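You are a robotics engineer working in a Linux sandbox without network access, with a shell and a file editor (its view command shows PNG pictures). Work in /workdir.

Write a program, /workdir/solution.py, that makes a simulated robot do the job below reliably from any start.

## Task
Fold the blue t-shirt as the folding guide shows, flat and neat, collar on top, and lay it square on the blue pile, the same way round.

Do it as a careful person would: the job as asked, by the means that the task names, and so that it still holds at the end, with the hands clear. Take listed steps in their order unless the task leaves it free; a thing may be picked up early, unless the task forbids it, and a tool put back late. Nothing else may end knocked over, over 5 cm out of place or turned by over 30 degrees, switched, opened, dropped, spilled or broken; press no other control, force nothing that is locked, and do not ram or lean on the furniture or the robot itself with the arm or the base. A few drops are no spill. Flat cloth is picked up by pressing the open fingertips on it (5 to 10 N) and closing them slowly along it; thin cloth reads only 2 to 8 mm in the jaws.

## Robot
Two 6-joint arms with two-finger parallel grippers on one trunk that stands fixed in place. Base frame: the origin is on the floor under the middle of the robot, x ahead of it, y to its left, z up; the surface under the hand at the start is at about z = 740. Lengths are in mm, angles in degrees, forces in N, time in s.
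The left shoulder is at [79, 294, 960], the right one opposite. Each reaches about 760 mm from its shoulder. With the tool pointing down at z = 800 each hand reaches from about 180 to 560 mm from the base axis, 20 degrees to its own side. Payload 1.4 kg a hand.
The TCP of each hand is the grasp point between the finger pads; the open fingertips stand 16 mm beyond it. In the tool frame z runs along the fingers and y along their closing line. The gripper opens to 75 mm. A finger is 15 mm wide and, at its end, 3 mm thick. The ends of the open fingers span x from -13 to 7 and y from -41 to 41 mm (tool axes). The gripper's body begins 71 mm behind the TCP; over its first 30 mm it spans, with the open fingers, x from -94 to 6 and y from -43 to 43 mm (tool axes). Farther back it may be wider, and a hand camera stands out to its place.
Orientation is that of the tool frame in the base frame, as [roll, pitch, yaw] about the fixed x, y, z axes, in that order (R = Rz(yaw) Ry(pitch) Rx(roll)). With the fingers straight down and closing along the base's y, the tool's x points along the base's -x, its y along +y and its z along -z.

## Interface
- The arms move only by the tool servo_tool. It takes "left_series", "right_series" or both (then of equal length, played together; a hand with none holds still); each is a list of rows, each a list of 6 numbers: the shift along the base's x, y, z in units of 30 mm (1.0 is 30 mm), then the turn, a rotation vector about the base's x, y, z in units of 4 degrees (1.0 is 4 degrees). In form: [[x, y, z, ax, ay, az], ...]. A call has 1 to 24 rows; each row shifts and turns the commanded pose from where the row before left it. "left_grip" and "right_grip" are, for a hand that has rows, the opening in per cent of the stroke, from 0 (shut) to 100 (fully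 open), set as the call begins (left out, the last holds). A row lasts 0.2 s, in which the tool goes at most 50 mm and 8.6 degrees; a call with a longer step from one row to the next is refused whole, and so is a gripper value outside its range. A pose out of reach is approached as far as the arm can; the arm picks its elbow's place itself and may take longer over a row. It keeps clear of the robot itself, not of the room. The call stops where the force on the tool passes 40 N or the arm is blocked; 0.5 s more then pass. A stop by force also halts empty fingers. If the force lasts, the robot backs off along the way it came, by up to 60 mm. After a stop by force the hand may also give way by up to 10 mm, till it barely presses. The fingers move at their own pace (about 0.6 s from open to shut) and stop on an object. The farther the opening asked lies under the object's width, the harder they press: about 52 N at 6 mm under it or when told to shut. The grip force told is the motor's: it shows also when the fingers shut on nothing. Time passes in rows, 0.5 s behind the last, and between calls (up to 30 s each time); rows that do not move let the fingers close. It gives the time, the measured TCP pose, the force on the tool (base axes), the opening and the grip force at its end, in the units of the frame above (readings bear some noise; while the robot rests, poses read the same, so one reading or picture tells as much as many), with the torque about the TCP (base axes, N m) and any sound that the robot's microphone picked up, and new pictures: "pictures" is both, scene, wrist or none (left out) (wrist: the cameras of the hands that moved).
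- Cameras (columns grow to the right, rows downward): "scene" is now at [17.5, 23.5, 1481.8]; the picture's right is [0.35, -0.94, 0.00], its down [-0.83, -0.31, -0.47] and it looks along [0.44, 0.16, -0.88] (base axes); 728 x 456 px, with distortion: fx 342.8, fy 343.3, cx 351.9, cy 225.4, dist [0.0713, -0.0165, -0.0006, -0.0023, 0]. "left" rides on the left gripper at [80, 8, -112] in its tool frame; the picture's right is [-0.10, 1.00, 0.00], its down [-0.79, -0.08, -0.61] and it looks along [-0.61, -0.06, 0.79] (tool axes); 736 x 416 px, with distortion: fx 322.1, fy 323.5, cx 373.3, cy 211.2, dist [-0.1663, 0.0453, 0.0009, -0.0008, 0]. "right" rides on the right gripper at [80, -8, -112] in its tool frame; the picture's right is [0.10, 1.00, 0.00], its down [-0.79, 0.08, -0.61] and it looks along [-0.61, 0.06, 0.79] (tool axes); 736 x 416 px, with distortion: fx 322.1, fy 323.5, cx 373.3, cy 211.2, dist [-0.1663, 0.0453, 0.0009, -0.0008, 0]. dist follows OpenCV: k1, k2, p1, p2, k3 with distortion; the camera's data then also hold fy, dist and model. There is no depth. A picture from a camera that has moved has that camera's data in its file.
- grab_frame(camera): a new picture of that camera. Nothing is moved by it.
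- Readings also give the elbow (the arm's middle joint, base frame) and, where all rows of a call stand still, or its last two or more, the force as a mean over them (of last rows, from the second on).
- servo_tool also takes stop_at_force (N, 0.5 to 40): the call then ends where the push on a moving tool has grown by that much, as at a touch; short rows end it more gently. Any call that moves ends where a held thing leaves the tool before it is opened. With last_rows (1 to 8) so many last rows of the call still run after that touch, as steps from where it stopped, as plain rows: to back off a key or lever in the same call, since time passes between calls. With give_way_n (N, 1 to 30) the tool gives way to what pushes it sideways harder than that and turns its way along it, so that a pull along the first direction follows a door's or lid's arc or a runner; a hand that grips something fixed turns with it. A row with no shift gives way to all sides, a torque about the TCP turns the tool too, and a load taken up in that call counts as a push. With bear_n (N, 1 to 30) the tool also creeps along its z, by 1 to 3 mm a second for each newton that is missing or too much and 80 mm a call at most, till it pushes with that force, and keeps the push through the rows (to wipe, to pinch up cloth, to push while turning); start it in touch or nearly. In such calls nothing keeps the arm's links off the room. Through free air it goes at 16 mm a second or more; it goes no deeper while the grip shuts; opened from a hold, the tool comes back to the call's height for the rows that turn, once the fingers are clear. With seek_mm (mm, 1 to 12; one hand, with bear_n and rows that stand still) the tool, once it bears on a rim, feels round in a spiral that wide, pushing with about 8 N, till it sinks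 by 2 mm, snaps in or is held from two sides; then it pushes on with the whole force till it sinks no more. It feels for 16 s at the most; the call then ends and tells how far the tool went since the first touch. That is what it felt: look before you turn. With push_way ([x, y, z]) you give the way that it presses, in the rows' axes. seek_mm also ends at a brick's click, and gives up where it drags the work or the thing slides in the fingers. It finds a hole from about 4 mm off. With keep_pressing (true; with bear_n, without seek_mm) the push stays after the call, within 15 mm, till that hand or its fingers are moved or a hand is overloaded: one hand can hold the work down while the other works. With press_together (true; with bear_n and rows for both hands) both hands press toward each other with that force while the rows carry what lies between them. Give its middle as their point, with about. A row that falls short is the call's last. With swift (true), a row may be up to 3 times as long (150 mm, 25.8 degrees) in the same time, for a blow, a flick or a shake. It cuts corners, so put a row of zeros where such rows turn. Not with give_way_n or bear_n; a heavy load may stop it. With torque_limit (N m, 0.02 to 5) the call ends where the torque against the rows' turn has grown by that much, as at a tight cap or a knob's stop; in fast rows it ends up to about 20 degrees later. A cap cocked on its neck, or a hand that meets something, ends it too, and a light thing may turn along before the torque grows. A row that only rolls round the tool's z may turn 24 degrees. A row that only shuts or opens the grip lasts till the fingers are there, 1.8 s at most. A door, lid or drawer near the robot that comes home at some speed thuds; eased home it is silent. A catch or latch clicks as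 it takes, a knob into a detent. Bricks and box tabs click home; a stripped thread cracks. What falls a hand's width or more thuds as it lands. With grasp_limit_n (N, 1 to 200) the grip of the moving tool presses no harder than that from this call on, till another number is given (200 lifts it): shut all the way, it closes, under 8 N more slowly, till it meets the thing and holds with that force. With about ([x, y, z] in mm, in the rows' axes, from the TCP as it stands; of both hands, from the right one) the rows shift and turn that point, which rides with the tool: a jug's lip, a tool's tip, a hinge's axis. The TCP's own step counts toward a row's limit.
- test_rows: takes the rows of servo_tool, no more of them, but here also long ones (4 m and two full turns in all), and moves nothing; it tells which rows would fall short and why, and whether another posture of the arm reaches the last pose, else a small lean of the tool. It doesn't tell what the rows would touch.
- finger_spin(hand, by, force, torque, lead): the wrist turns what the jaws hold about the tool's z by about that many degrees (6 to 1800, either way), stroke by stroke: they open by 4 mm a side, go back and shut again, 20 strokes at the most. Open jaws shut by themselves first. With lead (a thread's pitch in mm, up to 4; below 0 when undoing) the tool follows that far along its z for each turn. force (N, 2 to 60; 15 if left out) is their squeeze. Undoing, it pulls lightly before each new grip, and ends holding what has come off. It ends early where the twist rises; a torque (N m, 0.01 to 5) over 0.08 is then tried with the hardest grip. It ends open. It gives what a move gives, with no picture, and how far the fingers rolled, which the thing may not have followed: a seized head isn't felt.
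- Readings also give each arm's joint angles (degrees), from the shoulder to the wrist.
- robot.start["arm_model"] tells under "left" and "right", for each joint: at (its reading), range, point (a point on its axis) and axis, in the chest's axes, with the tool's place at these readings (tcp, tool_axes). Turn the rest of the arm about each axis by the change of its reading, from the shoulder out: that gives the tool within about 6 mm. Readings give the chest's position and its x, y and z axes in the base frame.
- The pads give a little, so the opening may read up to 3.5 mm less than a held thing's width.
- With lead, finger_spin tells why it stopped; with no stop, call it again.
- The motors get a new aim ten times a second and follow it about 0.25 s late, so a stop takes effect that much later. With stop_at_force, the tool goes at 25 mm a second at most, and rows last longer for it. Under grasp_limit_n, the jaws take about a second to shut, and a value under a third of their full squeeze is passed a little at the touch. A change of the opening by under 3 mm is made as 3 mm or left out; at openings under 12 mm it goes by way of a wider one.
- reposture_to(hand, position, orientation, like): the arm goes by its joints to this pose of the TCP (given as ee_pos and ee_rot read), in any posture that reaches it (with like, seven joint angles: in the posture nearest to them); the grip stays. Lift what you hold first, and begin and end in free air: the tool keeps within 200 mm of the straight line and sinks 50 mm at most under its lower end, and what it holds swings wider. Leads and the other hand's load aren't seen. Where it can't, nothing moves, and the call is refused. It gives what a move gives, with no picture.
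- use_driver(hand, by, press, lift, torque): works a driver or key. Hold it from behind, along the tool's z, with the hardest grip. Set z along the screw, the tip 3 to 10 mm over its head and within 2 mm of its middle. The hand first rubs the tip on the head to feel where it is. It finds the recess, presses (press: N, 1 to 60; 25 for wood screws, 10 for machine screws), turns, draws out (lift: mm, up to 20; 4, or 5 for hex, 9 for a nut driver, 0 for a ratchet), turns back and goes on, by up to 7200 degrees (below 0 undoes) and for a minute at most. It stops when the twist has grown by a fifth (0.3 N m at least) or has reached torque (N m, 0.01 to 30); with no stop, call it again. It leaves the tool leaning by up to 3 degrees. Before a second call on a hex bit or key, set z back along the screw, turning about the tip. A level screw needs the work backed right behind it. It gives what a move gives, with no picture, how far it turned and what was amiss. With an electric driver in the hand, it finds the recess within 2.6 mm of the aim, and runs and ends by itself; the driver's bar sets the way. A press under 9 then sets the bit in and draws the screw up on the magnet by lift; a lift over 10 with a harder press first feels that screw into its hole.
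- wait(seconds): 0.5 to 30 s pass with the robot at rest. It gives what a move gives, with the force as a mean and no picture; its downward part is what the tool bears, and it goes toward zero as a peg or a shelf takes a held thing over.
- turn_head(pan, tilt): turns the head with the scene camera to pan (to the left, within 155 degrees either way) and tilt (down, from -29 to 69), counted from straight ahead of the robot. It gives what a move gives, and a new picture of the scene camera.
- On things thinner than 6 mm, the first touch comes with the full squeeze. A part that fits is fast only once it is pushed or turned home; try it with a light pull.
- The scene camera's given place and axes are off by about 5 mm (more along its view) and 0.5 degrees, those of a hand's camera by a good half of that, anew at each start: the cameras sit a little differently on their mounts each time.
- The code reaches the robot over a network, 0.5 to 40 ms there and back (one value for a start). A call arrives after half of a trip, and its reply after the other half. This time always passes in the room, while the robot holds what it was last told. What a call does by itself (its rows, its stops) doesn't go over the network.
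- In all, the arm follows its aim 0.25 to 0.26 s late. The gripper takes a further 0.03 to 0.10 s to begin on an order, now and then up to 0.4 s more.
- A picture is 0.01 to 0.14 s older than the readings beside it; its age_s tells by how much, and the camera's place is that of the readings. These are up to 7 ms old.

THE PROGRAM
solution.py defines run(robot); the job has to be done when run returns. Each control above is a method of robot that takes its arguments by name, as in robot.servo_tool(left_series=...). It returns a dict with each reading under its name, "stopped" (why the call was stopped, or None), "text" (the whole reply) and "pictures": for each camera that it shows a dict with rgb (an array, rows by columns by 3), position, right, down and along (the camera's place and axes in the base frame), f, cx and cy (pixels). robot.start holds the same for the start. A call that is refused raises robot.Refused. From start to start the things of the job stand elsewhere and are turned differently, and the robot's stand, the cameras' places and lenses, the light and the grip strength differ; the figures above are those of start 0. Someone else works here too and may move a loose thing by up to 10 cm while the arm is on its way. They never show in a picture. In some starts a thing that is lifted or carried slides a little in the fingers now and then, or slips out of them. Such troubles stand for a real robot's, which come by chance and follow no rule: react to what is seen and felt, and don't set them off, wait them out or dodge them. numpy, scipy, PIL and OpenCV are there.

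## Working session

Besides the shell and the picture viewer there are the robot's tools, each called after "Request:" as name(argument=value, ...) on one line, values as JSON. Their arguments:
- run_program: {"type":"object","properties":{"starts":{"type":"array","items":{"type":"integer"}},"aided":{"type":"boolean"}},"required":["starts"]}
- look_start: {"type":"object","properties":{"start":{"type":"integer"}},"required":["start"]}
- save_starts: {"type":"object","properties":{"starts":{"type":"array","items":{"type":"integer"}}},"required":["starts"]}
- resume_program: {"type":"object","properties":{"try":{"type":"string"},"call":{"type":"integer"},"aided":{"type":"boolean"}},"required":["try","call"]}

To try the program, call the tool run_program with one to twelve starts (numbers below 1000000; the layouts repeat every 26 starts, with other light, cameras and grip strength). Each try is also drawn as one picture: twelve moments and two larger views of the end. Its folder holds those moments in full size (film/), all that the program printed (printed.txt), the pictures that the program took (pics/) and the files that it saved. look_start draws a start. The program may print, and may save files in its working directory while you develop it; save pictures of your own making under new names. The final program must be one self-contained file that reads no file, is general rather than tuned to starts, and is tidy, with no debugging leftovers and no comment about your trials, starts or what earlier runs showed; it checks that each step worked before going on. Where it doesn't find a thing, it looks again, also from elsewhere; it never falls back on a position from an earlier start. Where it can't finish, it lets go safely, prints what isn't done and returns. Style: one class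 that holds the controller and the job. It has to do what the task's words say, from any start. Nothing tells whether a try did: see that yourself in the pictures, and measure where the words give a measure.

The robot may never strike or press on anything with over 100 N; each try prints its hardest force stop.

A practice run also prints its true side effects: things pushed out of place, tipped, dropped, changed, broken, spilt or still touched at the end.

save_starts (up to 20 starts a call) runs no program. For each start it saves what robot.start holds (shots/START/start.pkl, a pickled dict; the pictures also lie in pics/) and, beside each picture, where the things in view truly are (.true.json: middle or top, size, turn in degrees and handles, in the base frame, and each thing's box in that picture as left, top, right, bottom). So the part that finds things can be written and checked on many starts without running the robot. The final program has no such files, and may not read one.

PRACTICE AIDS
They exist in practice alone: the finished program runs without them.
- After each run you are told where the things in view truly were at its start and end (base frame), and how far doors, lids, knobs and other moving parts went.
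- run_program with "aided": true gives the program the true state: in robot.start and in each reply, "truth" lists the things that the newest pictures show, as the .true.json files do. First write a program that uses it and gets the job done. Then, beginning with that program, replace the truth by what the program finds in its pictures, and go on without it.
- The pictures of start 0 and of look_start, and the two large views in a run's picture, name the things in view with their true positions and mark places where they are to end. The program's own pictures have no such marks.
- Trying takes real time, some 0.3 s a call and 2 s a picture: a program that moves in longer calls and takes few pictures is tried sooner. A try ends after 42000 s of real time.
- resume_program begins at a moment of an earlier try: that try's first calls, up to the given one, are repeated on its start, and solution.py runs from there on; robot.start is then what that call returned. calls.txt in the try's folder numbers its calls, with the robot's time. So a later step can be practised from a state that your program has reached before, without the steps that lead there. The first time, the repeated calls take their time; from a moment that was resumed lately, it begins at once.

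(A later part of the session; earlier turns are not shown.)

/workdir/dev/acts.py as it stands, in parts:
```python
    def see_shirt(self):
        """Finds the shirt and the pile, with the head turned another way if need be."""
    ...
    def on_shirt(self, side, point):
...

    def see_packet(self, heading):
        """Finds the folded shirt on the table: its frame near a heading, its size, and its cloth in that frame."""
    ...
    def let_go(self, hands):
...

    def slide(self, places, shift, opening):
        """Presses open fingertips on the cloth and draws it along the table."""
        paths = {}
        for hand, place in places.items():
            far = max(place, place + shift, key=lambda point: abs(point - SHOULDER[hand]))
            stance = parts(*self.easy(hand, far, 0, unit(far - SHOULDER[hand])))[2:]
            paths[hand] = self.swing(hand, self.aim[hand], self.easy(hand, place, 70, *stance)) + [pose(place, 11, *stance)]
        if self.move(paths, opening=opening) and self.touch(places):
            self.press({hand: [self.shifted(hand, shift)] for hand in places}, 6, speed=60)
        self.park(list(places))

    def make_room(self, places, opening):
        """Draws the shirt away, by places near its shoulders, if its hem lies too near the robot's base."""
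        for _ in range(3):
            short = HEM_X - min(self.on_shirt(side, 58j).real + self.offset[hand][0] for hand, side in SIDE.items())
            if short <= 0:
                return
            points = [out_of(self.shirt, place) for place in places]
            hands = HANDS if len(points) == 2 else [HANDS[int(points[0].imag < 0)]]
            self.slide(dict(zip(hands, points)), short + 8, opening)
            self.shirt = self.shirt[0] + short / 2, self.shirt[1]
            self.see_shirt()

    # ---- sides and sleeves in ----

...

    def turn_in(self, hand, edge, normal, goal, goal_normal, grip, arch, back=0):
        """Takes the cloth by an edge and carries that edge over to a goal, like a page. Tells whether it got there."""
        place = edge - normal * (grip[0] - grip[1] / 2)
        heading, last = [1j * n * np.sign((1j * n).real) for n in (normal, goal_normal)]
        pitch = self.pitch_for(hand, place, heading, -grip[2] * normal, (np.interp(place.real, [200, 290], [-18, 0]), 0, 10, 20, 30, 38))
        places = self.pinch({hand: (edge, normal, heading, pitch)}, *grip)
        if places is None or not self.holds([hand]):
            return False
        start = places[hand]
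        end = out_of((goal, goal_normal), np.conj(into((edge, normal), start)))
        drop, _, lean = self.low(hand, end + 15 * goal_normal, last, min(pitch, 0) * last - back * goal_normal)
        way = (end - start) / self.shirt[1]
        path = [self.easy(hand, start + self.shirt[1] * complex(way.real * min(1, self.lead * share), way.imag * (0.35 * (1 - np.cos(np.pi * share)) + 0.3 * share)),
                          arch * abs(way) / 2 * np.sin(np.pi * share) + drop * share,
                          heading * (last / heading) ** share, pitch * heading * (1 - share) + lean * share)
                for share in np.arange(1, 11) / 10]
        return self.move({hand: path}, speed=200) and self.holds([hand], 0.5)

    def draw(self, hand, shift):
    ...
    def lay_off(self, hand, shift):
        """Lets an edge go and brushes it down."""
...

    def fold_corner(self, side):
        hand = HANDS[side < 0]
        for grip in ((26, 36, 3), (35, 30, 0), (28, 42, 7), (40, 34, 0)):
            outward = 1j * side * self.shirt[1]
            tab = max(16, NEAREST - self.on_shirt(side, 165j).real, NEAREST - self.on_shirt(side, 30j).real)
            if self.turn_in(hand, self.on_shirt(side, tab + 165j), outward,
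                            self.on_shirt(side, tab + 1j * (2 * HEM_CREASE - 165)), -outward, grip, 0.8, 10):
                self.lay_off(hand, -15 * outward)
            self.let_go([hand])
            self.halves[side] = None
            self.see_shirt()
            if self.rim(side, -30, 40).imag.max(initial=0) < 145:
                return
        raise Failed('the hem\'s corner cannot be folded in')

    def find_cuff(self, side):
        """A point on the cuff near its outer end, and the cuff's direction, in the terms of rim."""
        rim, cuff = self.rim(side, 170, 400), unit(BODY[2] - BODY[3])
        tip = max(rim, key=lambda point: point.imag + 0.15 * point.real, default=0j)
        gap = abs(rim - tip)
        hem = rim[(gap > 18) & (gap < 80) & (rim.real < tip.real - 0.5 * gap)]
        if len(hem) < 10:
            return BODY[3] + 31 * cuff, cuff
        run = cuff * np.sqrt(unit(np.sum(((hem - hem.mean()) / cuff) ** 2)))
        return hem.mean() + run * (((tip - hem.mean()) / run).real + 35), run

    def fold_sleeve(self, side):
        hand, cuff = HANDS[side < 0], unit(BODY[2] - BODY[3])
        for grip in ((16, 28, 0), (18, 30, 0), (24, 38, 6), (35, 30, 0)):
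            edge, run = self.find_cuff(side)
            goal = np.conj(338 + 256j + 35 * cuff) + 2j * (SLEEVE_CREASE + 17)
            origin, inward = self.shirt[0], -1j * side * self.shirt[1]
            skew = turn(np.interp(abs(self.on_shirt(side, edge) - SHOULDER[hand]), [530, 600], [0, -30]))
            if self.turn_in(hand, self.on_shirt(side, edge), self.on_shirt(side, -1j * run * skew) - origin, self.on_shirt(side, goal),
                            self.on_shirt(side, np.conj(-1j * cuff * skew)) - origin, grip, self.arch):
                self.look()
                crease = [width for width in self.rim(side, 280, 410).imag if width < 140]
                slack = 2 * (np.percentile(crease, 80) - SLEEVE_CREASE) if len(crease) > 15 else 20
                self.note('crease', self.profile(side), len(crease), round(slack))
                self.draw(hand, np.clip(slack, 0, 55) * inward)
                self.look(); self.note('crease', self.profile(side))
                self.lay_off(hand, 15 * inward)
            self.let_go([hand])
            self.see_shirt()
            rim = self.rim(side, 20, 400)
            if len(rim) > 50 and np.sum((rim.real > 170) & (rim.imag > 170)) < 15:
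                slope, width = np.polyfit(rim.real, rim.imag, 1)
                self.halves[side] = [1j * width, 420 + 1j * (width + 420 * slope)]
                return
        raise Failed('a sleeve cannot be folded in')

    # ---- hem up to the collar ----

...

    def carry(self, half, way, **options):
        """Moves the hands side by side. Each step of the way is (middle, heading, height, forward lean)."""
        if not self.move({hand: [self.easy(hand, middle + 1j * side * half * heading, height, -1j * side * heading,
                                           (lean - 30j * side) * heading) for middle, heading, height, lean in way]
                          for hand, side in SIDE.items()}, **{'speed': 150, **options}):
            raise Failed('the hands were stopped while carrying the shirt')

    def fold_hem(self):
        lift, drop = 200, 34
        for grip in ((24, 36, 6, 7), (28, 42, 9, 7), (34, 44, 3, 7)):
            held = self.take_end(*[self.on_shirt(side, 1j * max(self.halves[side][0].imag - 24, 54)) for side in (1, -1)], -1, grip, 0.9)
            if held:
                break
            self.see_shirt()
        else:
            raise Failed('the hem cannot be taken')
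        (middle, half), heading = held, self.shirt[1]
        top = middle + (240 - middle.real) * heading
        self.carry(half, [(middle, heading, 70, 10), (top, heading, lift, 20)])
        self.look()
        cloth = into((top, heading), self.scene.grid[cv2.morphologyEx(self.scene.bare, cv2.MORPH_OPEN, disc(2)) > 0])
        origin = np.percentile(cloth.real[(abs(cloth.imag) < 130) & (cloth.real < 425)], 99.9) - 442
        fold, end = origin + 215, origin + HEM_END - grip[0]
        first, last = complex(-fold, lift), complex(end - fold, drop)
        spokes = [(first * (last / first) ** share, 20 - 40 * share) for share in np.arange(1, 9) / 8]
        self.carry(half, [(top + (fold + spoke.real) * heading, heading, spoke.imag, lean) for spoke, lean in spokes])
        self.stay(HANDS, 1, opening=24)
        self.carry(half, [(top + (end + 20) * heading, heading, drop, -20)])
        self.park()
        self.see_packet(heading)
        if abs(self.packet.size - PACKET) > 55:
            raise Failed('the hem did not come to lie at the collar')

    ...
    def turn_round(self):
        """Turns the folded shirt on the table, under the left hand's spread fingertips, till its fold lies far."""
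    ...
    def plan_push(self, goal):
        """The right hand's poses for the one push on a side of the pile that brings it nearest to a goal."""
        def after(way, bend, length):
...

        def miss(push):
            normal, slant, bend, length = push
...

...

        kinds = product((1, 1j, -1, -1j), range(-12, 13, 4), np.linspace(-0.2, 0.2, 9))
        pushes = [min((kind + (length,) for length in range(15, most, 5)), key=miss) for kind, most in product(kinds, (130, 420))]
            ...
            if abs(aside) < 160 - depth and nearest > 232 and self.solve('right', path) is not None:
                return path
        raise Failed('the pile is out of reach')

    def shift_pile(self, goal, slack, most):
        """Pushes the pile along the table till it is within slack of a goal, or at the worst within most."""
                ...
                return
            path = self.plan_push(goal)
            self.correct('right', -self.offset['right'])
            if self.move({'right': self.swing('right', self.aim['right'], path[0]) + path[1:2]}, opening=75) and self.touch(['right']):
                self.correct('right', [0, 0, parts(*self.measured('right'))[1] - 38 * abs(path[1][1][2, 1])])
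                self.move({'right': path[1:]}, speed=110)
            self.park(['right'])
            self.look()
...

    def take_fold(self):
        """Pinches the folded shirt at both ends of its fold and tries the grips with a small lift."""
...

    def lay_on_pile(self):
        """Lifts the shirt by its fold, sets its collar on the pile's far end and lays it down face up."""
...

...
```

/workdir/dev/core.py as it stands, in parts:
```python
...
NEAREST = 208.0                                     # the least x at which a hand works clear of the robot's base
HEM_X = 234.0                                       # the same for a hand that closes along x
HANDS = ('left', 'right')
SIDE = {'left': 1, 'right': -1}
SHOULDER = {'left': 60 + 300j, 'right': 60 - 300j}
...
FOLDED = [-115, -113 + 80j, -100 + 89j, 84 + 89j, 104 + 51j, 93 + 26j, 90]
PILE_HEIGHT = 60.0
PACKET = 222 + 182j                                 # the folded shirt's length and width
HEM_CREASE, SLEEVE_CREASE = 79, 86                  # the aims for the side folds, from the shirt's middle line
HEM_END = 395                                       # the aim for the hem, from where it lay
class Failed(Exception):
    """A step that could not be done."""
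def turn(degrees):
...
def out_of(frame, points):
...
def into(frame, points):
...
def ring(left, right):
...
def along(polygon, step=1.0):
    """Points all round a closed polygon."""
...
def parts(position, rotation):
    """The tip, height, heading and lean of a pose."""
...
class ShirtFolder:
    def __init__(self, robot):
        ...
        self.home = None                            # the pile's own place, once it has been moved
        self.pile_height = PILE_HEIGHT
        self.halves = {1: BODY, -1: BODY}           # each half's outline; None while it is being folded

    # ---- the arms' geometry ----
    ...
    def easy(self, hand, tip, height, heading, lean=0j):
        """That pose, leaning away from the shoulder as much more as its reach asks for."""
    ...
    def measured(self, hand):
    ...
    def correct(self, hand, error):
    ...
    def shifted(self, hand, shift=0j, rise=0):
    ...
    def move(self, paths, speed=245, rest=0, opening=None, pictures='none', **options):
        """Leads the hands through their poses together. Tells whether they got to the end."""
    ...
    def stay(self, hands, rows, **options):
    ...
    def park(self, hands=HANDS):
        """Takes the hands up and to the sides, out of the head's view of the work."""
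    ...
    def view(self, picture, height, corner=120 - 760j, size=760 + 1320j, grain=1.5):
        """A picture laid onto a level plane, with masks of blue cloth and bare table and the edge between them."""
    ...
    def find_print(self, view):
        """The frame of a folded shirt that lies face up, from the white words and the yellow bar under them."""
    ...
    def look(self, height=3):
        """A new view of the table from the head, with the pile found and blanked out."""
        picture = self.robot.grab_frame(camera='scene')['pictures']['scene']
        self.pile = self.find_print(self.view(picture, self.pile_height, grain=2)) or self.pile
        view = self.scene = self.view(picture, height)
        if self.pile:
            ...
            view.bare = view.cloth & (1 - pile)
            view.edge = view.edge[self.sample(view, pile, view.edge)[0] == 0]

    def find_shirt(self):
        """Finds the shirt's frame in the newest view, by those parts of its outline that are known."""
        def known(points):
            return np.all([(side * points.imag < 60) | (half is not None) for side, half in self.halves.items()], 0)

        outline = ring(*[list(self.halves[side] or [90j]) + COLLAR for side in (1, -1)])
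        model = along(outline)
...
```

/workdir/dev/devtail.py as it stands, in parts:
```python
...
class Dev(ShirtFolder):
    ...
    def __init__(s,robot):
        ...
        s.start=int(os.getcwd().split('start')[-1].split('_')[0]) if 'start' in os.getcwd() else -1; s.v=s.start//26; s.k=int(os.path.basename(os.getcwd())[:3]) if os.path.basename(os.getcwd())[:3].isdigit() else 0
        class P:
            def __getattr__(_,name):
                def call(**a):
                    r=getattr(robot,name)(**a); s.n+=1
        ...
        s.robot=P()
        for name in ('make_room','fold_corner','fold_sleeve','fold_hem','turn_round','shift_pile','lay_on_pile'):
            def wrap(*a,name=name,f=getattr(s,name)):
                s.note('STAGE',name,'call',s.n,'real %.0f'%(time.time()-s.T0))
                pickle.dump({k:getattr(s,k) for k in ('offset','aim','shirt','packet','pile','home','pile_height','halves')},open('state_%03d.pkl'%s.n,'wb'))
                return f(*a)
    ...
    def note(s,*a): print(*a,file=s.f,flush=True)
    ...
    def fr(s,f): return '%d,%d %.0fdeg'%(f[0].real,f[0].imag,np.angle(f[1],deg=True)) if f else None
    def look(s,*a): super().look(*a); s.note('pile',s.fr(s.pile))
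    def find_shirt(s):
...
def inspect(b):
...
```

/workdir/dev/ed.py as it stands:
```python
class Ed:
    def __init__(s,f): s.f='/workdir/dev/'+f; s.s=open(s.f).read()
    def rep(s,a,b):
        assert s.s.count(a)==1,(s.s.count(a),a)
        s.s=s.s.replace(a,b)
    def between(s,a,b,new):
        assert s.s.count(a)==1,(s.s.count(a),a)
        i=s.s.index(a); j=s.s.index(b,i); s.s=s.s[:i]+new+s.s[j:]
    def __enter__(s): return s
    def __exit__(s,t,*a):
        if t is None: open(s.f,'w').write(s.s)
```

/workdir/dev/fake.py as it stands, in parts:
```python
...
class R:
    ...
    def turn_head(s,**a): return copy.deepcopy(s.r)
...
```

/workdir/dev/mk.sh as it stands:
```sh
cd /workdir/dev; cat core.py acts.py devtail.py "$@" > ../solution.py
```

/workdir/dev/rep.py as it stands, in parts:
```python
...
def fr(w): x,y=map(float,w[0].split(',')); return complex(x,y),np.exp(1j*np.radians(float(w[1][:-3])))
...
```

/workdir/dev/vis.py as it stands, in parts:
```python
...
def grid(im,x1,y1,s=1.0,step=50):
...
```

```bash
cd /workdir/dev; cp acts.py acts_v5.py; cp core.py core_v5.py; cat > /tmp/e.py <<'E'
import sys; sys.path.insert(0,'/workdir/dev')
from ed import Ed
with Ed('core.py') as e:
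    e.rep("HEM_X = 234.0  ","HEM_X = 220.0  ")
    e.rep("HEM_CREASE, SLEEVE_CREASE = 79, 86","HEM_CREASE, SLEEVE_CREASE = 79, 84")
    e.rep("""        self.pile_height = PILE_HEIGHT
""","""        self.pile_height = PILE_HEIGHT
        self.uppermost = 0j, 1                      # the frame of the pile's uppermost shirt in the pile's frame
""")
    e.rep("""        self.pile = self.find_print(self.view(picture, self.pile_height, grain=2)) or self.pile
""","""        seen = self.find_print(self.view(picture, self.pile_height, grain=2))
        if seen:
            self.pile = out_of(seen, into(self.uppermost, 0)), seen[1] / self.uppermost[1]
""")
    e.rep('''with the pile found and blanked out."""''','''with the pile blanked out. Tells whether the pile was seen."""''')
    e.rep("""view.edge)[0] == 0]
""","""view.edge)[0] == 0]
        return seen is not None

    def table_edge(self):
        \"\"\"The x of the table's near edge.\"\"\"
        table = (self.scene.table > 0) & (abs(self.scene.grid.imag) < 350)
        return np.percentile(self.scene.grid.real[table & (self.scene.light > 0.7 * np.median(self.scene.light[table]))], 0.5)
""")
with Ed('acts.py') as e:
    e.between("    def make_room(","    # ---- sides and sleeves in",'''    def hem_x(self):
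        return min(self.on_shirt(side, 58j).real + self.offset[hand][0] for hand, side in SIDE.items())

    def make_room(self, places, opening):
        """Draws the shirt away, by places near its shoulders, if its hem lies too near the robot's base."""
        for _ in range(3):
            short = HEM_X - self.hem_x()
            if short <= 0:
                return
            points = [out_of(self.shirt, place) for place in places]
            hands = HANDS if len(points) == 2 else [HANDS[int(points[0].imag < 0)]]
            self.slide(dict(zip(hands, points)), short + 6, opening)

    def draw_near(self):
        """Draws the spread shirt nearer, by places near its hem, if it lies far."""
        spare = self.hem_x() - max(HEM_X + 25, self.table_edge() + 25)
        if spare > 25:
            self.slide({hand: self.on_shirt(side, 50 + 115j) for hand, side in SIDE.items()}, -spare, 50)

''')
    e.rep("""        self.park(list(places))
""","""        self.park(list(places))
        self.shirt = self.shirt[0] + 0.7 * shift, self.shirt[1]
        self.see_shirt()
""")
    e.rep("Presses open fingertips on the cloth and","Presses open fingertips on the shirt and")
    e.rep("goal_normal, grip, arch, back=0)","goal_normal, grip, back=0)")
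    e.rep("min(1, self.lead * share)","min(1, 3 * share)")
    e.rep("arch * abs(way) / 2 * np.sin","0.4 * abs(way) * np.sin")
    e.rep("0, 10, 20, 30, 38))","0, 10, 20, 30, 38, 45))")
    e.between("    def fold_corner(","    def find_cuff",'''    def fold_corner(self, side):
        hand = HANDS[side < 0]
        for bite, opening, tilt in ((26, 36, 3), (28, 42, 7), (35, 30, 0), (32, 48, 4), (44, 40, 2), (0, 0, 0)):
            corner = max(self.rim(side, -30, 90), key=lambda point: point.imag - 0.4 * point.real, default=0j)
            if corner.imag < 118 and self.halves[side] is None:
                return
            if not opening:
                raise Failed('the hem\\'s corner cannot be folded in')
            outward = 1j * side * self.shirt[1]
            tab = max(16, NEAREST - self.on_shirt(side, 165j).real, NEAREST - self.on_shirt(side, 30j).real)
            edge = self.on_shirt(side, corner + 6 - 4j if corner.real > 20 and corner.imag < 158 else tab + 165j)
            gap = abs(along(out_of(self.pile, ring(FOLDED, FOLDED))) - edge).min()
            grip = max(bite, opening + 34 - gap), opening, tilt
            if self.turn_in(hand, edge, outward, self.on_shirt(side, tab + 1j * (2 * HEM_CREASE - 165)), -outward, grip, 10):
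                self.lay_off(hand, -15 * outward)
            self.let_go([hand])
            self.halves[side] = None
            self.see_shirt()

''')
    e.between("            skew = turn(","    # ---- hem up to",'''            skew = turn(np.interp(abs(self.on_shirt(side, edge) - SHOULDER[hand]), [520, 620], [0, -45]))
            if self.turn_in(hand, self.on_shirt(side, edge), self.on_shirt(side, -1j * run * skew) - origin, self.on_shirt(side, goal),
                            self.on_shirt(side, np.conj(-1j * cuff * skew)) - origin, grip):
                self.look()
                crease = [width for width in self.rim(side, 280, 410).imag if width < 140]
                slack = 2 * (np.percentile(crease, 80) - SLEEVE_CREASE) if len(crease) > 15 else 28
                self.draw(hand, np.clip(slack, 0, 52) * inward)
                self.lay_off(hand, 15 * inward)
            self.let_go([hand])
            self.see_shirt()
            if np.sum(self.rim(side, 170, 400).imag > 170) < 15:
                return
        raise Failed('a sleeve cannot be folded in')

    def fold_side(self, side):
        self.fold_corner(side)
        self.fold_sleeve(side)
        self.fold_corner(side)                      # in case it fell back
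        rim = self.rim(side, 20, 400)
        slope, width = np.polyfit(rim.real, rim.imag, 1) if len(rim) > 50 else (0, SLEEVE_CREASE)
        self.halves[side] = [1j * width, 420 + 1j * (width + 420 * slope)]

''')
    e.rep("for grip in ((24, 36, 6, 7), (28, 42, 9, 7), (34, 44, 3, 7)):\n","for grip in ((26, 36, 3, 7), (30, 40, -2, 7), (32, 44, 7, 7), (38, 32, 0, 7)):\n            self.make_room([385], 30)\n")
    e.between("    def carry(","    def fold_hem(",'''    def abreast(self, half, way):
        """Poses of the hands side by side. Each step of the way is (middle, heading, height, forward lean)."""
        return {hand: [self.easy(hand, middle + 1j * side * half * heading, height, -1j * side * heading,
                                 (lean - 30j * side) * heading) for middle, heading, height, lean in way]
                for hand, side in SIDE.items()}

    def carry(self, half, way, speed=150):
        if not self.move(self.abreast(half, way), speed):
            raise Failed('the hands were stopped while carrying the shirt')

''')
    e.rep("kinds = product((1, 1j, -1, -1j), range(-12, 13, 4), np.linspace(-0.2, 0.2, 9))","sides = [1j, -1, -1j] + [1] * (self.pile_height == PILE_HEIGHT)     # never over the laid shirt\n        kinds = product(sides, range(-12, 13, 4), np.r_[np.linspace(-0.2, 0.2, 9), -0.5, -0.35, 0.35, 0.5])")
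    e.rep('''that brings it nearest to a goal."""''','''that brings it nearest to a goal, and where
        the pile gets to."""''')
    e.rep("                return path\n","                return path, frames[-1]\n")
    e.between("    def shift_pile(","            self.correct('right', -self",'''    def pile_near(self, goal, slack):
        return abs(self.pile[0] - goal[0]) < slack and abs(np.angle(self.pile[1] / goal[1], deg=True)) < slack / 2

    def shift_pile(self, goal, arrived):
        """Pushes the pile along the table toward a goal till it has arrived, within a slack that grows."""
        for slack in np.linspace(22, 38, 6):
            if arrived(slack):
                return
            path, end = self.plan_push(goal)
''')
    e.rep("""                self.move({'right': path[1:]}, speed=110)
""","""                if self.move({'right': path[1:]}, speed=110):
                    self.pile = end
""")
    i=e.s.index("    def lay_on_pile(")
    e.s=e.s[:i]+'''    def laying(self, length):
        """The way on which the hanging shirt's collar is set on the pile's far end and the rest is laid down."""
        lean = np.interp(self.pile[0].real, [295, 345], [5, 22])
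        return [(out_of(self.pile, out), self.pile[1], PILE_HEIGHT + height, share * lean) for out, height, share in (
            (145, length + 25, 0), (145, length - 25, 0), (85, length - 45, 0.2), (20, length - 100, 0.4),
            (-45, 60, 0.8), (-78, 22, 1), (-92, 34, 1))]

    def pile_in_reach(self, _):
        """Whether both hands reach over the pile, and it leaves them room at the folded shirt."""
        try:
            self.abreast(86, self.laying(PACKET.real))
        except Failed:
            return False
        return (abs(out_of(self.pile, 145 + 74j) - SHOULDER['left']) < 680
                and self.packet.frame[0].imag - out_of(self.pile, ring(FOLDED, FOLDED)).imag.max() > 205)

    def lay_on_pile(self):
        """Lifts the shirt by its fold, so that it turns over, and lays it on the pile face up."""
        middle, half, length = self.take_fold()
        heading, way = -self.packet.frame[1], self.laying(length)
        self.carry(half, [(middle + out * heading, heading, height, 0)
                          for out, height in ((-20, 110), (-30, 180), (-30, PILE_HEIGHT + length + 25))])
        self.carry(half, way[:-1])
        self.stay(HANDS, 1, opening=32)
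        self.carry(half, way[-1:], 90)
        self.park()
        under, self.pile_height = self.pile, PILE_HEIGHT + 22
        seen = self.look()
        self.pile, self.uppermost = under, (into(under, self.pile[0]), self.pile[1] / under[1])
        if not seen or abs(self.uppermost[0]) + 100 * abs(self.uppermost[1] - 1) > 40:
            raise Failed('the shirt did not come to lie square on the pile')

    def put_pile_back(self):
        if self.home:
            self.shift_pile(self.home, lambda slack: self.pile_near(self.home, slack))

    def work(self):
        self.park()
        self.state = self.robot.turn_head(pan=-8, tilt=62)
        self.see_shirt()
        self.draw_near()
        self.make_room([375 + 115j, 375 - 115j], 50)
        self.fold_side(1)
        self.fold_side(-1)
        self.fold_hem()
        self.turn_round()
        self.home = self.pile
        self.shift_pile((np.clip(self.pile[0].real - 50, 320, 400) - 195j, 1), self.pile_in_reach)
        self.lay_on_pile()
        self.put_pile_back()

    def give_up(self):
        """Sets down what the hands hold, takes them away and puts the pile back."""
        for hand in HANDS:
            self.aim[hand] = self.measured(hand)
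        held = [hand for hand in HANDS if self.state[hand + '_gripper_width'] < 20]
        if held:
            self.move({hand: [self.shifted(hand, rise=min(0, 110 - parts(*self.aim[hand])[1]))] for hand in held}, speed=100)
            self.stay(held, 1, opening=30)
        self.park()
        self.put_pile_back()

    def run(self):
        for step, undone in ((self.work, 'The job is not finished:'), (self.give_up, 'Tidying up is not finished:')):
            try:
                return step()
            except (Failed, self.robot.Refused) as trouble:
                print(undone, trouble)


'''
with Ed('devtail.py') as e:
    e.rep("'pile_height','halves')","'pile_height','halves','uppermost')")
    e.rep("def look(s,*a): super().look(*a); s.note('pile',s.fr(s.pile))","def look(s,*a): r=super().look(*a); s.note('pile',s.fr(s.pile),r); return r")
    e.rep("        class P:\n","        class P:\n            Refused=robot.Refused\n")
    e.rep("('make_room','fold_corner',","('draw_near','fold_corner',")
E
python /tmp/e.py; cat > p4.py <<'E'
def run(robot):
    b=Dev(robot); b.run(); b.note('UPPERMOST',np.round(b.uppermost[0]),round(np.angle(b.uppermost[1],deg=True)))
    if b.pile_height>PILE_HEIGHT: inspect(b)
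E
cat > dry.py <<'E'
def run(robot):
    b=Dev(robot); b.locate=lambda *a:(0j,1); b.park(); b.pile=(338-425j,turn(-8))
    def t(f,*a):
        try: f(*a)
        except Failed as e: print(e)
    if len(sys.argv)<3:
        b.see_shirt(); print(b.table_edge()); t(b.draw_near); t(b.make_room,[375+115j,375-115j],50); t(b.fold_corner,1); t(b.fold_corner,-1); t(b.fold_sleeve,1); t(b.fold_sleeve,-1); b.halves={1:[80j,420+90j],-1:[80j,420+90j]}; t(b.fold_hem); b.run()
    else:
        b.see_packet(1); t(b.turn_round); b.home=b.pile; t(b.shift_pile,(340-195j,1),b.pile_in_reach); b.holds=lambda *a:True; b.see_packet(-1)
        look=b.look
        def l(*a): r=look(*a); b.pile=(400-190j,turn(0)); return r
        b.look=l; t(b.lay_on_pile); print(b.pile_in_reach(0)); t(b.give_up)
E
sh mk.sh dry.py; time python fake.py 24; python fake.py 0;  time python fake.py 24 /workdir/runs/055_start610/pics/116_scene.png; cat rep.py
```

```text
193.5
the hem's corner cannot be folded in
the hem's corner cannot be folded in
a sleeve cannot be folded in
the pile cannot be pushed to its place
"""rep.py out rundirs: strip, packet, spun packet, laid, end (top views) and the last wrist picture"""
import sys,os,glob,re; sys.path.insert(0,'/workdir/dev')
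from vis import *
def looks(d):
    fs=[f for f in sorted(glob.glob(d+'/pics/*_scene.png')) if not glob.glob(f[:-9]+'[lr]*.png') and '000_' not in f]
    calls=[l.split()[-1] for l in open(d+'/calls.txt') if l.split()[-1] in('grab_frame','turn_head')]
    calls=calls[len(calls)-len(fs):]
    fs=[f for f,c in zip(fs,calls) if c=='grab_frame']
    out=[]; st=None; fs=fs[-sum(l.startswith('pile ') for l in open(d+'/log.txt')):]
    for l in open(d+'/log.txt'):
        w=l.split()
        if w[0]=='STAGE': st=w[1]
        elif w[0]=='pile': out.append(dict(stage=st,f=fs[len(out)] if len(out)<len(fs) else None,pile=w[1:3]))
        elif w[0] in('shirt','packet') and out: out[-1][w[0]]=w[1:4]
    return out
def fr(w): x,y=map(float,w[0].split(',')); return complex(x,y),np.exp(1j*np.radians(float(w[1][:-3])))
def crop(f,frame,z,L,W,s,mid=0):
    c=load(f); g=np.arange(L/2,-L/2,-s)[:,None]+1j*np.arange(W/2,-W/2,-s); P=frame[0]+frame[1]*(g+mid)
    uv=project(c,np.stack([P.real,P.imag,np.full(P.shape,z)],-1)).astype(np.float32)
    t=cv2.remap(c['rgb'],uv[...,0],uv[...,1],cv2.INTER_CUBIC).astype(float)
    return np.ascontiguousarray((255*((t*150/np.median(t[t.shape[0]//3:-t.shape[0]//3,t.shape[1]//3:-t.shape[1]//3,2])).clip(0,255)/255)**0.9).astype(np.uint8))
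def box(t,L,W,s):
    h,w=t.shape[:2]; cv2.rectangle(t,(int(w/2-W/2/s),int(h/2-L/2/s)),(int(w/2+W/2/s),int(h/2+L/2/s)),(255,0,0),1); return t
if __name__=='__main__':
    rows=[]; H=300
    for d in sys.argv[2:]:
        L=looks(d); r=[]
        def last(f):
            x=[l for l in L if f(l)]; return x[-1] if x else None
        l=last(lambda l:'shirt' in l); r.append(crop(l['f'],fr(l['shirt']),743,510,306,1.7,220) if l else np.zeros((H,180,3),np.uint8))
        for st in('fold_hem','lay_on_pile'):
            l=last(lambda l:'packet' in l and l['stage']==st); r.append(box(crop(l['f'],fr(l['packet']),750,300,250,1),220,180,1) if l else np.zeros((H,250,3),np.uint8))
        l=last(lambda l:'packet' not in l and l['stage']=='lay_on_pile')
        r.append(box(crop(l['f'],fr(L[L.index(l)-1]['pile']),815,300,250,1),225,185,1) if l else np.zeros((H,250,3),np.uint8))
        f=sorted(glob.glob(d+'/pics/*_[lr]*.png'))[-1]; t=np.array(Image.open(f).convert('RGB').rotate(180))[116:,168:568].astype(float)
        r.append((255*(t/255*1.3)**0.75).clip(0,255).astype(np.uint8))
        r=np.ascontiguousarray(np.hstack([x[:H] for x in r])); cv2.putText(r,d.split('runs/')[-1],(2,14),0,0.5,(255,0,0),2); rows.append(r)
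    Image.fromarray(np.vstack(rows)).save(sys.argv[1])Traceback (most recent call last):
  File "/workdir/dev/fake.py", line 31, in <module>
    r=R(); ns['run'](r); print('time',r.r['time_s'])
           ~~~~~~~~~^^^
  File "solution.py", line 879, in run
    b.see_shirt(); print(b.table_edge()); t(b.draw_near); t(b.make_room,[375+115j,375-115j],50); t(b.fold_corner,1); t(b.fold_corner,-1); t(b.fold_sleeve,1); t(b.fold_sleeve,-1); b.halves={1:[80j,420+90j],-1:[80j,420+90j]}; t(b.fold_hem); b.run()
                                                                                                                                                                                                                                ~^^^^^^^^^^^^
  File "solution.py", line 876, in t
    try: f(*a)
         ~^^^^
  File "solution.py", line 837, in wrap
    return f(*a)
  File "solution.py", line 637, in fold_hem
    self.carry(half, [(middle, heading, 70, 10), (top, heading, lift, 20)])
    ~~~~~~~~~~^^^^^^^^^^^^^^^^^^^^^^^^^^^^^^^^^^^^^^^^^^^^^^^^^^^^^^^^^^^^^
  File "solution.py", line 622, in carry
    if not self.move(self.abreast(half, way), speed):
           ~~~~~~~~~^^^^^^^^^^^^^^^^^^^^^^^^^^^^^^^^
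TypeError: Dev.move() takes 2 positional arguments but 3 were given

real	0m5.446s
user	0m5.056s
sys	0m0.388s
Traceback (most recent call last):
  File "/workdir/dev/fake.py", line 31, in <module>
    r=R(); ns['run'](r); print('time',r.r['time_s'])
           ~~~~~~~~~^^^
  File "solution.py", line 879, in run
    b.see_shirt(); print(b.table_edge()); t(b.draw_near); t(b.make_room,[375+115j,375-115j],50); t(b.fold_corner,1); t(b.fold_corner,-1); t(b.fold_sleeve,1); t(b.fold_sleeve,-1); b.halves={1:[80j,420+90j],-1:[80j,420+90j]}; t(b.fold_hem); b.run()
    ~~~~~~~~~~~^^
  File "solution.py", line 384, in see_shirt
    raise Failed('the shirt or the pile is not to be seen')
Failed: the shirt or the pile is not to be seen
Traceback (most recent call last):
  File "/workdir/dev/fake.py", line 31, in <module>
    r=R(); ns['run'](r); print('time',r.r['time_s'])
           ~~~~~~~~~^^^
  File "solution.py", line 884, in run
    b.look=l; t(b.lay_on_pile); print(b.pile_in_reach(0)); t(b.give_up)
              ~^^^^^^^^^^^^^^^
  File "solution.py", line 876, in t
    try: f(*a)
         ~^^^^
  File "solution.py", line 837, in wrap
    return f(*a)
  File "solution.py", line 762, in lay_on_pile
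    middle, half, length = self.take_fold()
                           ~~~~~~~~~~~~~~^^
  File "solution.py", line 737, in take_fold
    self.carry(half, [(middle, -frame[1], 30, 0)])
    ~~~~~~~~~~^^^^^^^^^^^^^^^^^^^^^^^^^^^^^^^^^^^^
  File "solution.py", line 622, in carry
    if not self.move(self.abreast(half, way), speed):
           ~~~~~~~~~^^^^^^^^^^^^^^^^^^^^^^^^^^^^^^^^
TypeError: Dev.move() takes 2 positional arguments but 3 were given

real	0m8.440s
user	0m8.158s
sys	0m0.254s
```

```bash
cd /workdir/dev; sed -i 's/self.abreast(half, way), speed)/self.abreast(half, way), speed=speed)/' acts.py; sh mk.sh dry.py; python fake.py 24; python fake.py 24 /workdir/runs/055_start610/pics/116_scene.png; cat > t1.py <<'E'
def run(robot):
    b=Dev(robot); b.packet=SimpleNamespace(frame=(335+130j,-1))
    for ang in (-16,-8,0,8,16):
        print('ang',ang,end=': ')
        for x in (295,320,350,400,440):
            r=''
            for y in range(-150,-300,-15):
                b.pile=(x+1j*y,turn(ang)); r+='.#'[bool(b.pile_in_reach(0))]
            print(x,r,end='  ')
        print()
E
sh mk.sh t1.py; time python fake.py 24
```

```text
193.5
the hem's corner cannot be folded in
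the hem's corner cannot be folded in
a sleeve cannot be folded in
the hem did not come to lie at the collar
The job is not finished: the hem's corner cannot be folded in
time 382.49999999999903
the pile cannot be pushed to its place
True
time 158.7
ang -16: 295 ...######.  320 ...#####..  350 ...####...  400 ..........  440 ..........  
ang -8: 295 ..#####...  320 ..######..  350 ..######..  400 ..###.....  440 ..........  
ang 0: 295 .####.....  320 .####.....  350 .#####....  400 .######...  440 .###......  
ang 8: 295 ..#.......  320 ..#.......  350 ..##......  400 ..#####...  440 ..####....  
ang 16: 295 ..........  320 ..........  350 ..........  400 ...##.....  440 ...######.  
time 0.0
real	0m36.508s
user	0m35.922s
sys	0m0.047s
```

```bash
cd /workdir/dev; cat > /tmp/e.py <<'E'
import sys; sys.path.insert(0,'/workdir/dev')
from ed import Ed
with Ed('acts.py') as e:
    e.rep("self.abreast(86,","self.abreast(82,")
    e.rep("""        self.shift_pile((np.clip(self.pile[0].real - 50, 320, 400) - 195j, 1), self.pile_in_reach)
""","""        x = np.clip(self.pile[0].real - 50, 320, 400)
        self.shift_pile((x - 200j, turn((x - 400) / 15)), self.pile_in_reach)
""")
E
python /tmp/e.py; sh mk.sh p4.py
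```

```text
(no output)
```

Request:
run_program(starts=[702,703,704,705,708,711,712,713,716,719,724,727], aided=true)

```text
start 702: the program ran to its end; ended at 215 s after 137 calls; force stops 0; side effects: none; picture: runs/061_start702/film.png
truly, at the start (base frame, mm): blue t-shirt middle [562.0, 113.0, 742.0], its own corners (two of the hem, then the upper outer ends) [[316.0, -32.0, 742.0], [347.0, 300.0, 742.0], [700.0, 354.0, 743.0], [653.0, -149.0, 743.0]], the middle of its top edge [764.0, 95.0, 742.0], 100% lying open; folded blue t-shirt middle [414.0, -334.0, 792.0], turned -110.0 degrees; folded blue t-shirt middle [413.0, -345.0, 771.0], turned -109.0 degrees; folded blue t-shirt middle [420.0, -339.0, 750.0], turned -112.0 degrees
truly, at the end (base frame, mm): blue t-shirt middle [416.0, -308.0, 816.0], its own corners (two of the hem, then the upper outer ends) [[518.0, -309.0, 807.0], [451.0, -390.0, 813.0], [484.0, -296.0, 819.0], [439.0, -361.0, 822.0]], the middle of its top edge [520.0, -362.0, 790.0], 29% lying open; folded blue t-shirt middle [410.0, -313.0, 792.0], turned -114.0 degrees; folded blue t-shirt middle [409.0, -320.0, 771.0], turned -113.0 degrees; folded blue t-shirt middle [416.0, -319.0, 750.0], turned -114.0 degrees
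The job is not finished: the shirt did not come to lie square on the pile

start 703: the program ran to its end; ended at 170 s after 124 calls; force stops 0; side effects: none; picture: runs/061_start703/film.png
truly, at the start (base frame, mm): blue t-shirt middle [520.0, 117.0, 742.0], its own corners (two of the hem, then the upper outer ends) [[339.0, -103.0, 742.0], [253.0, 218.0, 742.0], [565.0, 391.0, 743.0], [696.0, -97.0, 743.0]], the middle of its top edge [715.0, 170.0, 742.0], 100% lying open; folded blue t-shirt middle [438.0, -241.0, 792.0], turned -85.0 degrees; folded blue t-shirt middle [444.0, -244.0, 771.0], turned -84.0 degrees; folded blue t-shirt middle [450.0, -240.0, 750.0], turned -87.0 degrees
truly, at the end (base frame, mm): blue t-shirt middle [426.0, -244.0, 820.0], its own corners (two of the hem, then the upper outer ends) [[503.0, -215.0, 807.0], [492.0, -289.0, 807.0], [471.0, -210.0, 830.0], [434.0, -257.0, 818.0]], the middle of its top edge [547.0, -239.0, 804.0], 29% lying open; folded blue t-shirt middle [438.0, -241.0, 792.0], turned -85.0 degrees; folded blue t-shirt middle [444.0, -244.0, 771.0], turned -84.0 degrees; folded blue t-shirt middle [450.0, -240.0, 750.0], turned -87.0 degrees

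start 704: the program ran to its end; ended at 225 s after 148 calls; force stops 0; side effects: none; picture: runs/061_start704/film.png
truly, at the start (base frame, mm): blue t-shirt middle [412.0, -55.0, 742.0], its own corners (two of the hem, then the upper outer ends) [[192.0, -237.0, 742.0], [169.0, 95.0, 742.0], [509.0, 204.0, 743.0], [543.0, -299.0, 743.0]], the middle of its top edge [614.0, -42.0, 742.0], 100% lying open; folded blue t-shirt middle [481.0, -470.0, 792.0], turned -91.0 degrees
truly, at the end (base frame, mm): blue t-shirt middle [475.0, -452.0, 818.0], its own corners (two of the hem, then the upper outer ends) [[561.0, -433.0, 809.0], [538.0, -478.0, 807.0], [511.0, -426.0, 822.0], [526.0, -495.0, 820.0]], the middle of its top edge [596.0, -452.0, 804.0], 29% lying open; folded blue t-shirt middle [486.0, -449.0, 792.0], turned -91.0 degrees; folded blue t-shirt middle [490.0, -454.0, 771.0], turned -90.0 degrees; folded blue t-shirt middle [495.0, -457.0, 750.0], turned -91.0 degrees

start 705: the program ran to its end; ended at 176 s after 115 calls; force stops 0; side effects: none; picture: runs/061_start705/film.png
truly, at the start (base frame, mm): blue t-shirt middle [442.0, 167.0, 742.0], its own corners (two of the hem, then the upper outer ends) [[234.0, -28.0, 742.0], [191.0, 302.0, 742.0], [523.0, 432.0, 743.0], [589.0, -68.0, 743.0]], the middle of its top edge [643.0, 194.0, 742.0], 100% lying open; folded blue t-shirt middle [318.0, -203.0, 792.0], turned -85.0 degrees; folded blue t-shirt middle [324.0, -205.0, 771.0], turned -84.0 degrees; folded blue t-shirt middle [329.0, -201.0, 750.0], turned -86.0 degrees
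truly, at the end (base frame, mm): blue t-shirt middle [301.0, -201.0, 819.0], its own corners (two of the hem, then the upper outer ends) [[389.0, -171.0, 811.0], [367.0, -225.0, 809.0], [339.0, -193.0, 825.0], [327.0, -229.0, 823.0]], the middle of its top edge [425.0, -191.0, 804.0], 27% lying open; folded blue t-shirt middle [318.0, -203.0, 792.0], turned -85.0 degrees; folded blue t-shirt middle [324.0, -205.0, 771.0], turned -84.0 degrees; folded blue t-shirt middle [329.0, -201.0, 750.0], turned -86.0 degrees

start 708: the program ran to its end; ended at 329 s after 203 calls; force stops 0; side effects: none; picture: runs/061_start708/film.png
truly, at the start (base frame, mm): blue t-shirt middle [492.0, -24.0, 742.0], its own corners (two of the hem, then the upper outer ends) [[278.0, -213.0, 742.0], [245.0, 119.0, 742.0], [582.0, 238.0, 743.0], [631.0, -264.0, 743.0]], the middle of its top edge [694.0, -4.0, 742.0], 100% lying open; folded blue t-shirt middle [490.0, -494.0, 792.0], turned -93.0 degrees; folded blue t-shirt middle [493.0, -503.0, 771.0], turned -92.0 degrees; folded blue t-shirt middle [499.0, -499.0, 750.0], turned -94.0 degrees
truly, at the end (base frame, mm): blue t-shirt middle [338.0, 120.0, 752.0], its own corners (two of the hem, then the upper outer ends) [[243.0, 115.0, 744.0], [254.0, 94.0, 748.0], [318.0, 158.0, 750.0], [308.0, 84.0, 754.0]], the middle of its top edge [219.0, 133.0, 742.0], 28% lying open; folded blue t-shirt middle [445.0, -474.0, 792.0], turned -102.0 degrees; folded blue t-shirt middle [448.0, -486.0, 771.0], turned -100.0 degrees; folded blue t-shirt middle [452.0, -485.0, 750.0], turned -97.0 degrees
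The job is not finished: the pile cannot be pushed to its place
Tidying up is not finished: the pile cannot be pushed to its place

start 711: the program ran to its end; ended at 163 s after 105 calls; force stops 0; side effects: none; picture: runs/061_start711/film.png
truly, at the start (base frame, mm): blue t-shirt middle [496.0, -63.0, 742.0], its own corners (two of the hem, then the upper outer ends) [[271.0, -238.0, 742.0], [258.0, 94.0, 742.0], [600.0, 194.0, 743.0], [620.0, -311.0, 743.0]], the middle of its top edge [698.0, -55.0, 742.0], 100% lying open; folded blue t-shirt middle [330.0, -359.0, 792.0], turned -99.0 degrees; folded blue t-shirt middle [332.0, -368.0, 771.0], turned -98.0 degrees; folded blue t-shirt middle [338.0, -365.0, 750.0], turned -100.0 degrees
truly, at the end (base frame, mm): blue t-shirt middle [409.0, -65.0, 754.0], its own corners (two of the hem, then the upper outer ends) [[500.0, -97.0, 753.0], [491.0, -41.0, 745.0], [437.0, -67.0, 751.0], [434.0, -34.0, 760.0]], the middle of its top edge [530.0, -43.0, 742.0], 28% lying open; folded blue t-shirt middle [330.0, -359.0, 792.0], turned -99.0 degrees; folded blue t-shirt middle [332.0, -368.0, 771.0], turned -98.0 degrees; folded blue t-shirt middle [338.0, -365.0, 750.0], turned -100.0 degrees
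The job is not finished: the folded shirt cannot be turned round

start 712: the program ran to its end; ended at 235 s after 157 calls; force stops 0; side effects: none; picture: runs/061_start712/film.png
truly, at the start (base frame, mm): blue t-shirt middle [424.0, 65.0, 742.0], its own corners (two of the hem, then the upper outer ends) [[218.0, -132.0, 742.0], [172.0, 198.0, 742.0], [503.0, 331.0, 743.0], [571.0, -169.0, 743.0]], the middle of its top edge [625.0, 93.0, 742.0], 100% lying open; folded blue t-shirt middle [292.0, -367.0, 792.0], turned -91.0 degrees; folded blue t-shirt middle [296.0, -374.0, 771.0], turned -89.0 degrees; folded blue t-shirt middle [301.0, -370.0, 750.0], turned -92.0 degrees; folding guide middle [743.0, -16.0, 873.0], turned -87.0 degrees
truly, at the end (base frame, mm): blue t-shirt middle [269.0, -334.0, 815.0], its own corners (two of the hem, then the upper outer ends) [[393.0, -312.0, 811.0], [347.0, -412.0, 810.0], [304.0, -313.0, 812.0], [311.0, -360.0, 815.0]], the middle of its top edge [377.0, -289.0, 818.0], 27% lying open; folded blue t-shirt middle [287.0, -346.0, 792.0], turned -95.0 degrees; folded blue t-shirt middle [290.0, -356.0, 771.0], turned -95.0 degrees; folded blue t-shirt middle [294.0, -351.0, 750.0], turned -96.0 degrees
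The job is not finished: the shirt did not come to lie square on the pile

start 713: the program ran to its end; ended at 157 s after 108 calls; force stops 0; side effects: none; picture: runs/061_start713/film.png
truly, at the start (base frame, mm): blue t-shirt middle [480.0, 39.0, 742.0], its own corners (two of the hem, then the upper outer ends) [[244.0, -123.0, 742.0], [251.0, 210.0, 742.0], [600.0, 289.0, 743.0], [589.0, -216.0, 743.0]], the middle of its top edge [682.0, 35.0, 742.0], 100% lying open; folded blue t-shirt middle [410.0, -320.0, 792.0], turned -84.0 degrees; folded blue t-shirt middle [416.0, -321.0, 771.0], turned -83.0 degrees; folded blue t-shirt middle [421.0, -315.0, 750.0], turned -85.0 degrees
truly, at the end (base frame, mm): blue t-shirt middle [333.0, 127.0, 753.0], its own corners (two of the hem, then the upper outer ends) [[241.0, 106.0, 743.0], [240.0, 105.0, 750.0], [291.0, 162.0, 745.0], [313.0, 110.0, 758.0]], the middle of its top edge [222.0, 101.0, 742.0], 28% lying open; folded blue t-shirt middle [396.0, -313.0, 792.0], turned -92.0 degrees; folded blue t-shirt middle [401.0, -319.0, 771.0], turned -90.0 degrees; folded blue t-shirt middle [407.0, -316.0, 750.0], turned -90.0 degrees
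The job is not finished: the shirt lies out of the right hand's reach

start 716: the program ran to its end; ended at 279 s after 188 calls; force stops 0; side effects: none; picture: runs/061_start716/film.png
truly, at the start (base frame, mm): blue t-shirt middle [412.0, 140.0, 742.0], its own corners (two of the hem, then the upper outer ends) [[175.0, -19.0, 742.0], [186.0, 314.0, 742.0], [535.0, 388.0, 743.0], [519.0, -116.0, 743.0]], the middle of its top edge [615.0, 133.0, 742.0], 100% lying open; folded blue t-shirt middle [417.0, -363.0, 792.0], turned -76.0 degrees; folded blue t-shirt middle [424.0, -363.0, 771.0], turned -75.0 degrees; folded blue t-shirt middle [428.0, -356.0, 750.0], turned -78.0 degrees
truly, at the end (base frame, mm): blue t-shirt middle [357.0, -363.0, 821.0], its own corners (two of the hem, then the upper outer ends) [[410.0, -346.0, 804.0], [404.0, -397.0, 804.0], [434.0, -304.0, 808.0], [411.0, -369.0, 807.0]], the middle of its top edge [488.0, -339.0, 804.0], 26% lying open; folded blue t-shirt middle [391.0, -359.0, 792.0], turned -83.0 degrees; folded blue t-shirt middle [397.0, -360.0, 771.0], turned -82.0 degrees; folded blue t-shirt middle [402.0, -356.0, 750.0], turned -81.0 degrees
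The job is not finished: the shirt did not come to lie square on the pile

start 719: the program ran to its end; ended at 228 s after 145 calls; force stops 0; side effects: none; picture: runs/061_start719/film.png
truly, at the start (base frame, mm): blue t-shirt middle [426.0, 153.0, 742.0], its own corners (two of the hem, then the upper outer ends) [[191.0, -8.0, 742.0], [199.0, 325.0, 742.0], [547.0, 402.0, 743.0], [535.0, -102.0, 743.0]], the middle of its top edge [629.0, 148.0, 742.0], 100% lying open; folded blue t-shirt middle [330.0, -279.0, 792.0], turned -84.0 degrees; folded blue t-shirt middle [336.0, -280.0, 771.0], turned -83.0 degrees; folded blue t-shirt middle [341.0, -276.0, 750.0], turned -86.0 degrees
truly, at the end (base frame, mm): blue t-shirt middle [333.0, -271.0, 817.0], its own corners (two of the hem, then the upper outer ends) [[426.0, -259.0, 808.0], [406.0, -311.0, 808.0], [379.0, -229.0, 821.0], [376.0, -317.0, 824.0]], the middle of its top edge [447.0, -288.0, 797.0], 27% lying open; folded blue t-shirt middle [328.0, -264.0, 792.0], turned -89.0 degrees; folded blue t-shirt middle [335.0, -268.0, 771.0], turned -88.0 degrees; folded blue t-shirt middle [340.0, -264.0, 750.0], turned -88.0 degrees
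The job is not finished: the shirt did not come to lie square on the pile

start 724: the program ran to its end; ended at 279 s after 176 calls; force stops 1, the hardest at 40 N; side effects: none; picture: runs/061_start724/film.png
truly, at the start (base frame, mm): blue t-shirt middle [492.0, -5.0, 742.0], its own corners (two of the hem, then the upper outer ends) [[291.0, -208.0, 742.0], [235.0, 120.0, 742.0], [562.0, 263.0, 743.0], [647.0, -234.0, 743.0]], the middle of its top edge [691.0, 30.0, 742.0], 100% lying open; folded blue t-shirt middle [466.0, -432.0, 792.0], turned -125.0 degrees; folded blue t-shirt middle [462.0, -436.0, 771.0], turned -124.0 degrees; folded blue t-shirt middle [470.0, -435.0, 750.0], turned -127.0 degrees
truly, at the end (base frame, mm): blue t-shirt middle [342.0, 131.0, 752.0], its own corners (two of the hem, then the upper outer ends) [[255.0, 152.0, 746.0], [273.0, 127.0, 756.0], [318.0, 157.0, 756.0], [310.0, 116.0, 756.0]], the middle of its top edge [219.0, 141.0, 742.0], 29% lying open; folded blue t-shirt middle [443.0, -438.0, 792.0], turned -135.0 degrees; folded blue t-shirt middle [439.0, -439.0, 771.0], turned -134.0 degrees; folded blue t-shirt middle [439.0, -437.0, 750.0], turned -132.0 degrees
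The job is not finished: the pile cannot be pushed to its place

start 727: the program ran to its end; ended at 263 s after 176 calls; force stops 1, the hardest at 40 N; side effects: none; picture: runs/061_start727/film.png
truly, at the start (base frame, mm): blue t-shirt middle [440.0, 33.0, 742.0], its own corners (two of the hem, then the upper outer ends) [[222.0, -151.0, 742.0], [196.0, 181.0, 742.0], [535.0, 294.0, 743.0], [574.0, -210.0, 743.0]], the middle of its top edge [642.0, 49.0, 742.0], 100% lying open; folded blue t-shirt middle [317.0, -274.0, 792.0], turned -85.0 degrees; folded blue t-shirt middle [324.0, -278.0, 771.0], turned -84.0 degrees; folded blue t-shirt middle [328.0, -273.0, 750.0], turned -87.0 degrees
truly, at the end (base frame, mm): blue t-shirt middle [341.0, -258.0, 814.0], its own corners (two of the hem, then the upper outer ends) [[377.0, -186.0, 804.0], [424.0, -243.0, 804.0], [431.0, -286.0, 803.0], [406.0, -301.0, 803.0]], the middle of its top edge [457.0, -286.0, 787.0], 30% lying open; folded blue t-shirt middle [319.0, -252.0, 792.0], turned -85.0 degrees; folded blue t-shirt middle [326.0, -254.0, 771.0], turned -83.0 degrees; folded blue t-shirt middle [331.0, -253.0, 750.0], turned -85.0 degrees
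The job is not finished: the shirt did not come to lie square on the pile
```

```bash
cd /workdir/runs; python ../dev/rep.py /tmp/a.png 061_start70[2345]; python ../dev/rep.py /tmp/b.png 061_start71[269] 061_start727;  python ../dev/rep.py /tmp/c.png 061_start708 061_start71[13] 061_start724; grep UPPER 061_*/log.txt
```

```text
061_start702/log.txt:UPPERMOST (41-0j) 0
061_start703/log.txt:UPPERMOST (30-7j) -3
061_start704/log.txt:UPPERMOST (29-7j) -5
061_start705/log.txt:UPPERMOST (22-1j) -3
061_start708/log.txt:UPPERMOST 0j 0
061_start711/log.txt:UPPERMOST 0j 0
061_start712/log.txt:UPPERMOST (3+30j) 13
061_start713/log.txt:UPPERMOST 0j 0
061_start716/log.txt:UPPERMOST (21-11j) 9
061_start719/log.txt:UPPERMOST (33-22j) -9
061_start724/log.txt:UPPERMOST 0j 0
061_start727/log.txt:UPPERMOST (60-41j) -16
```

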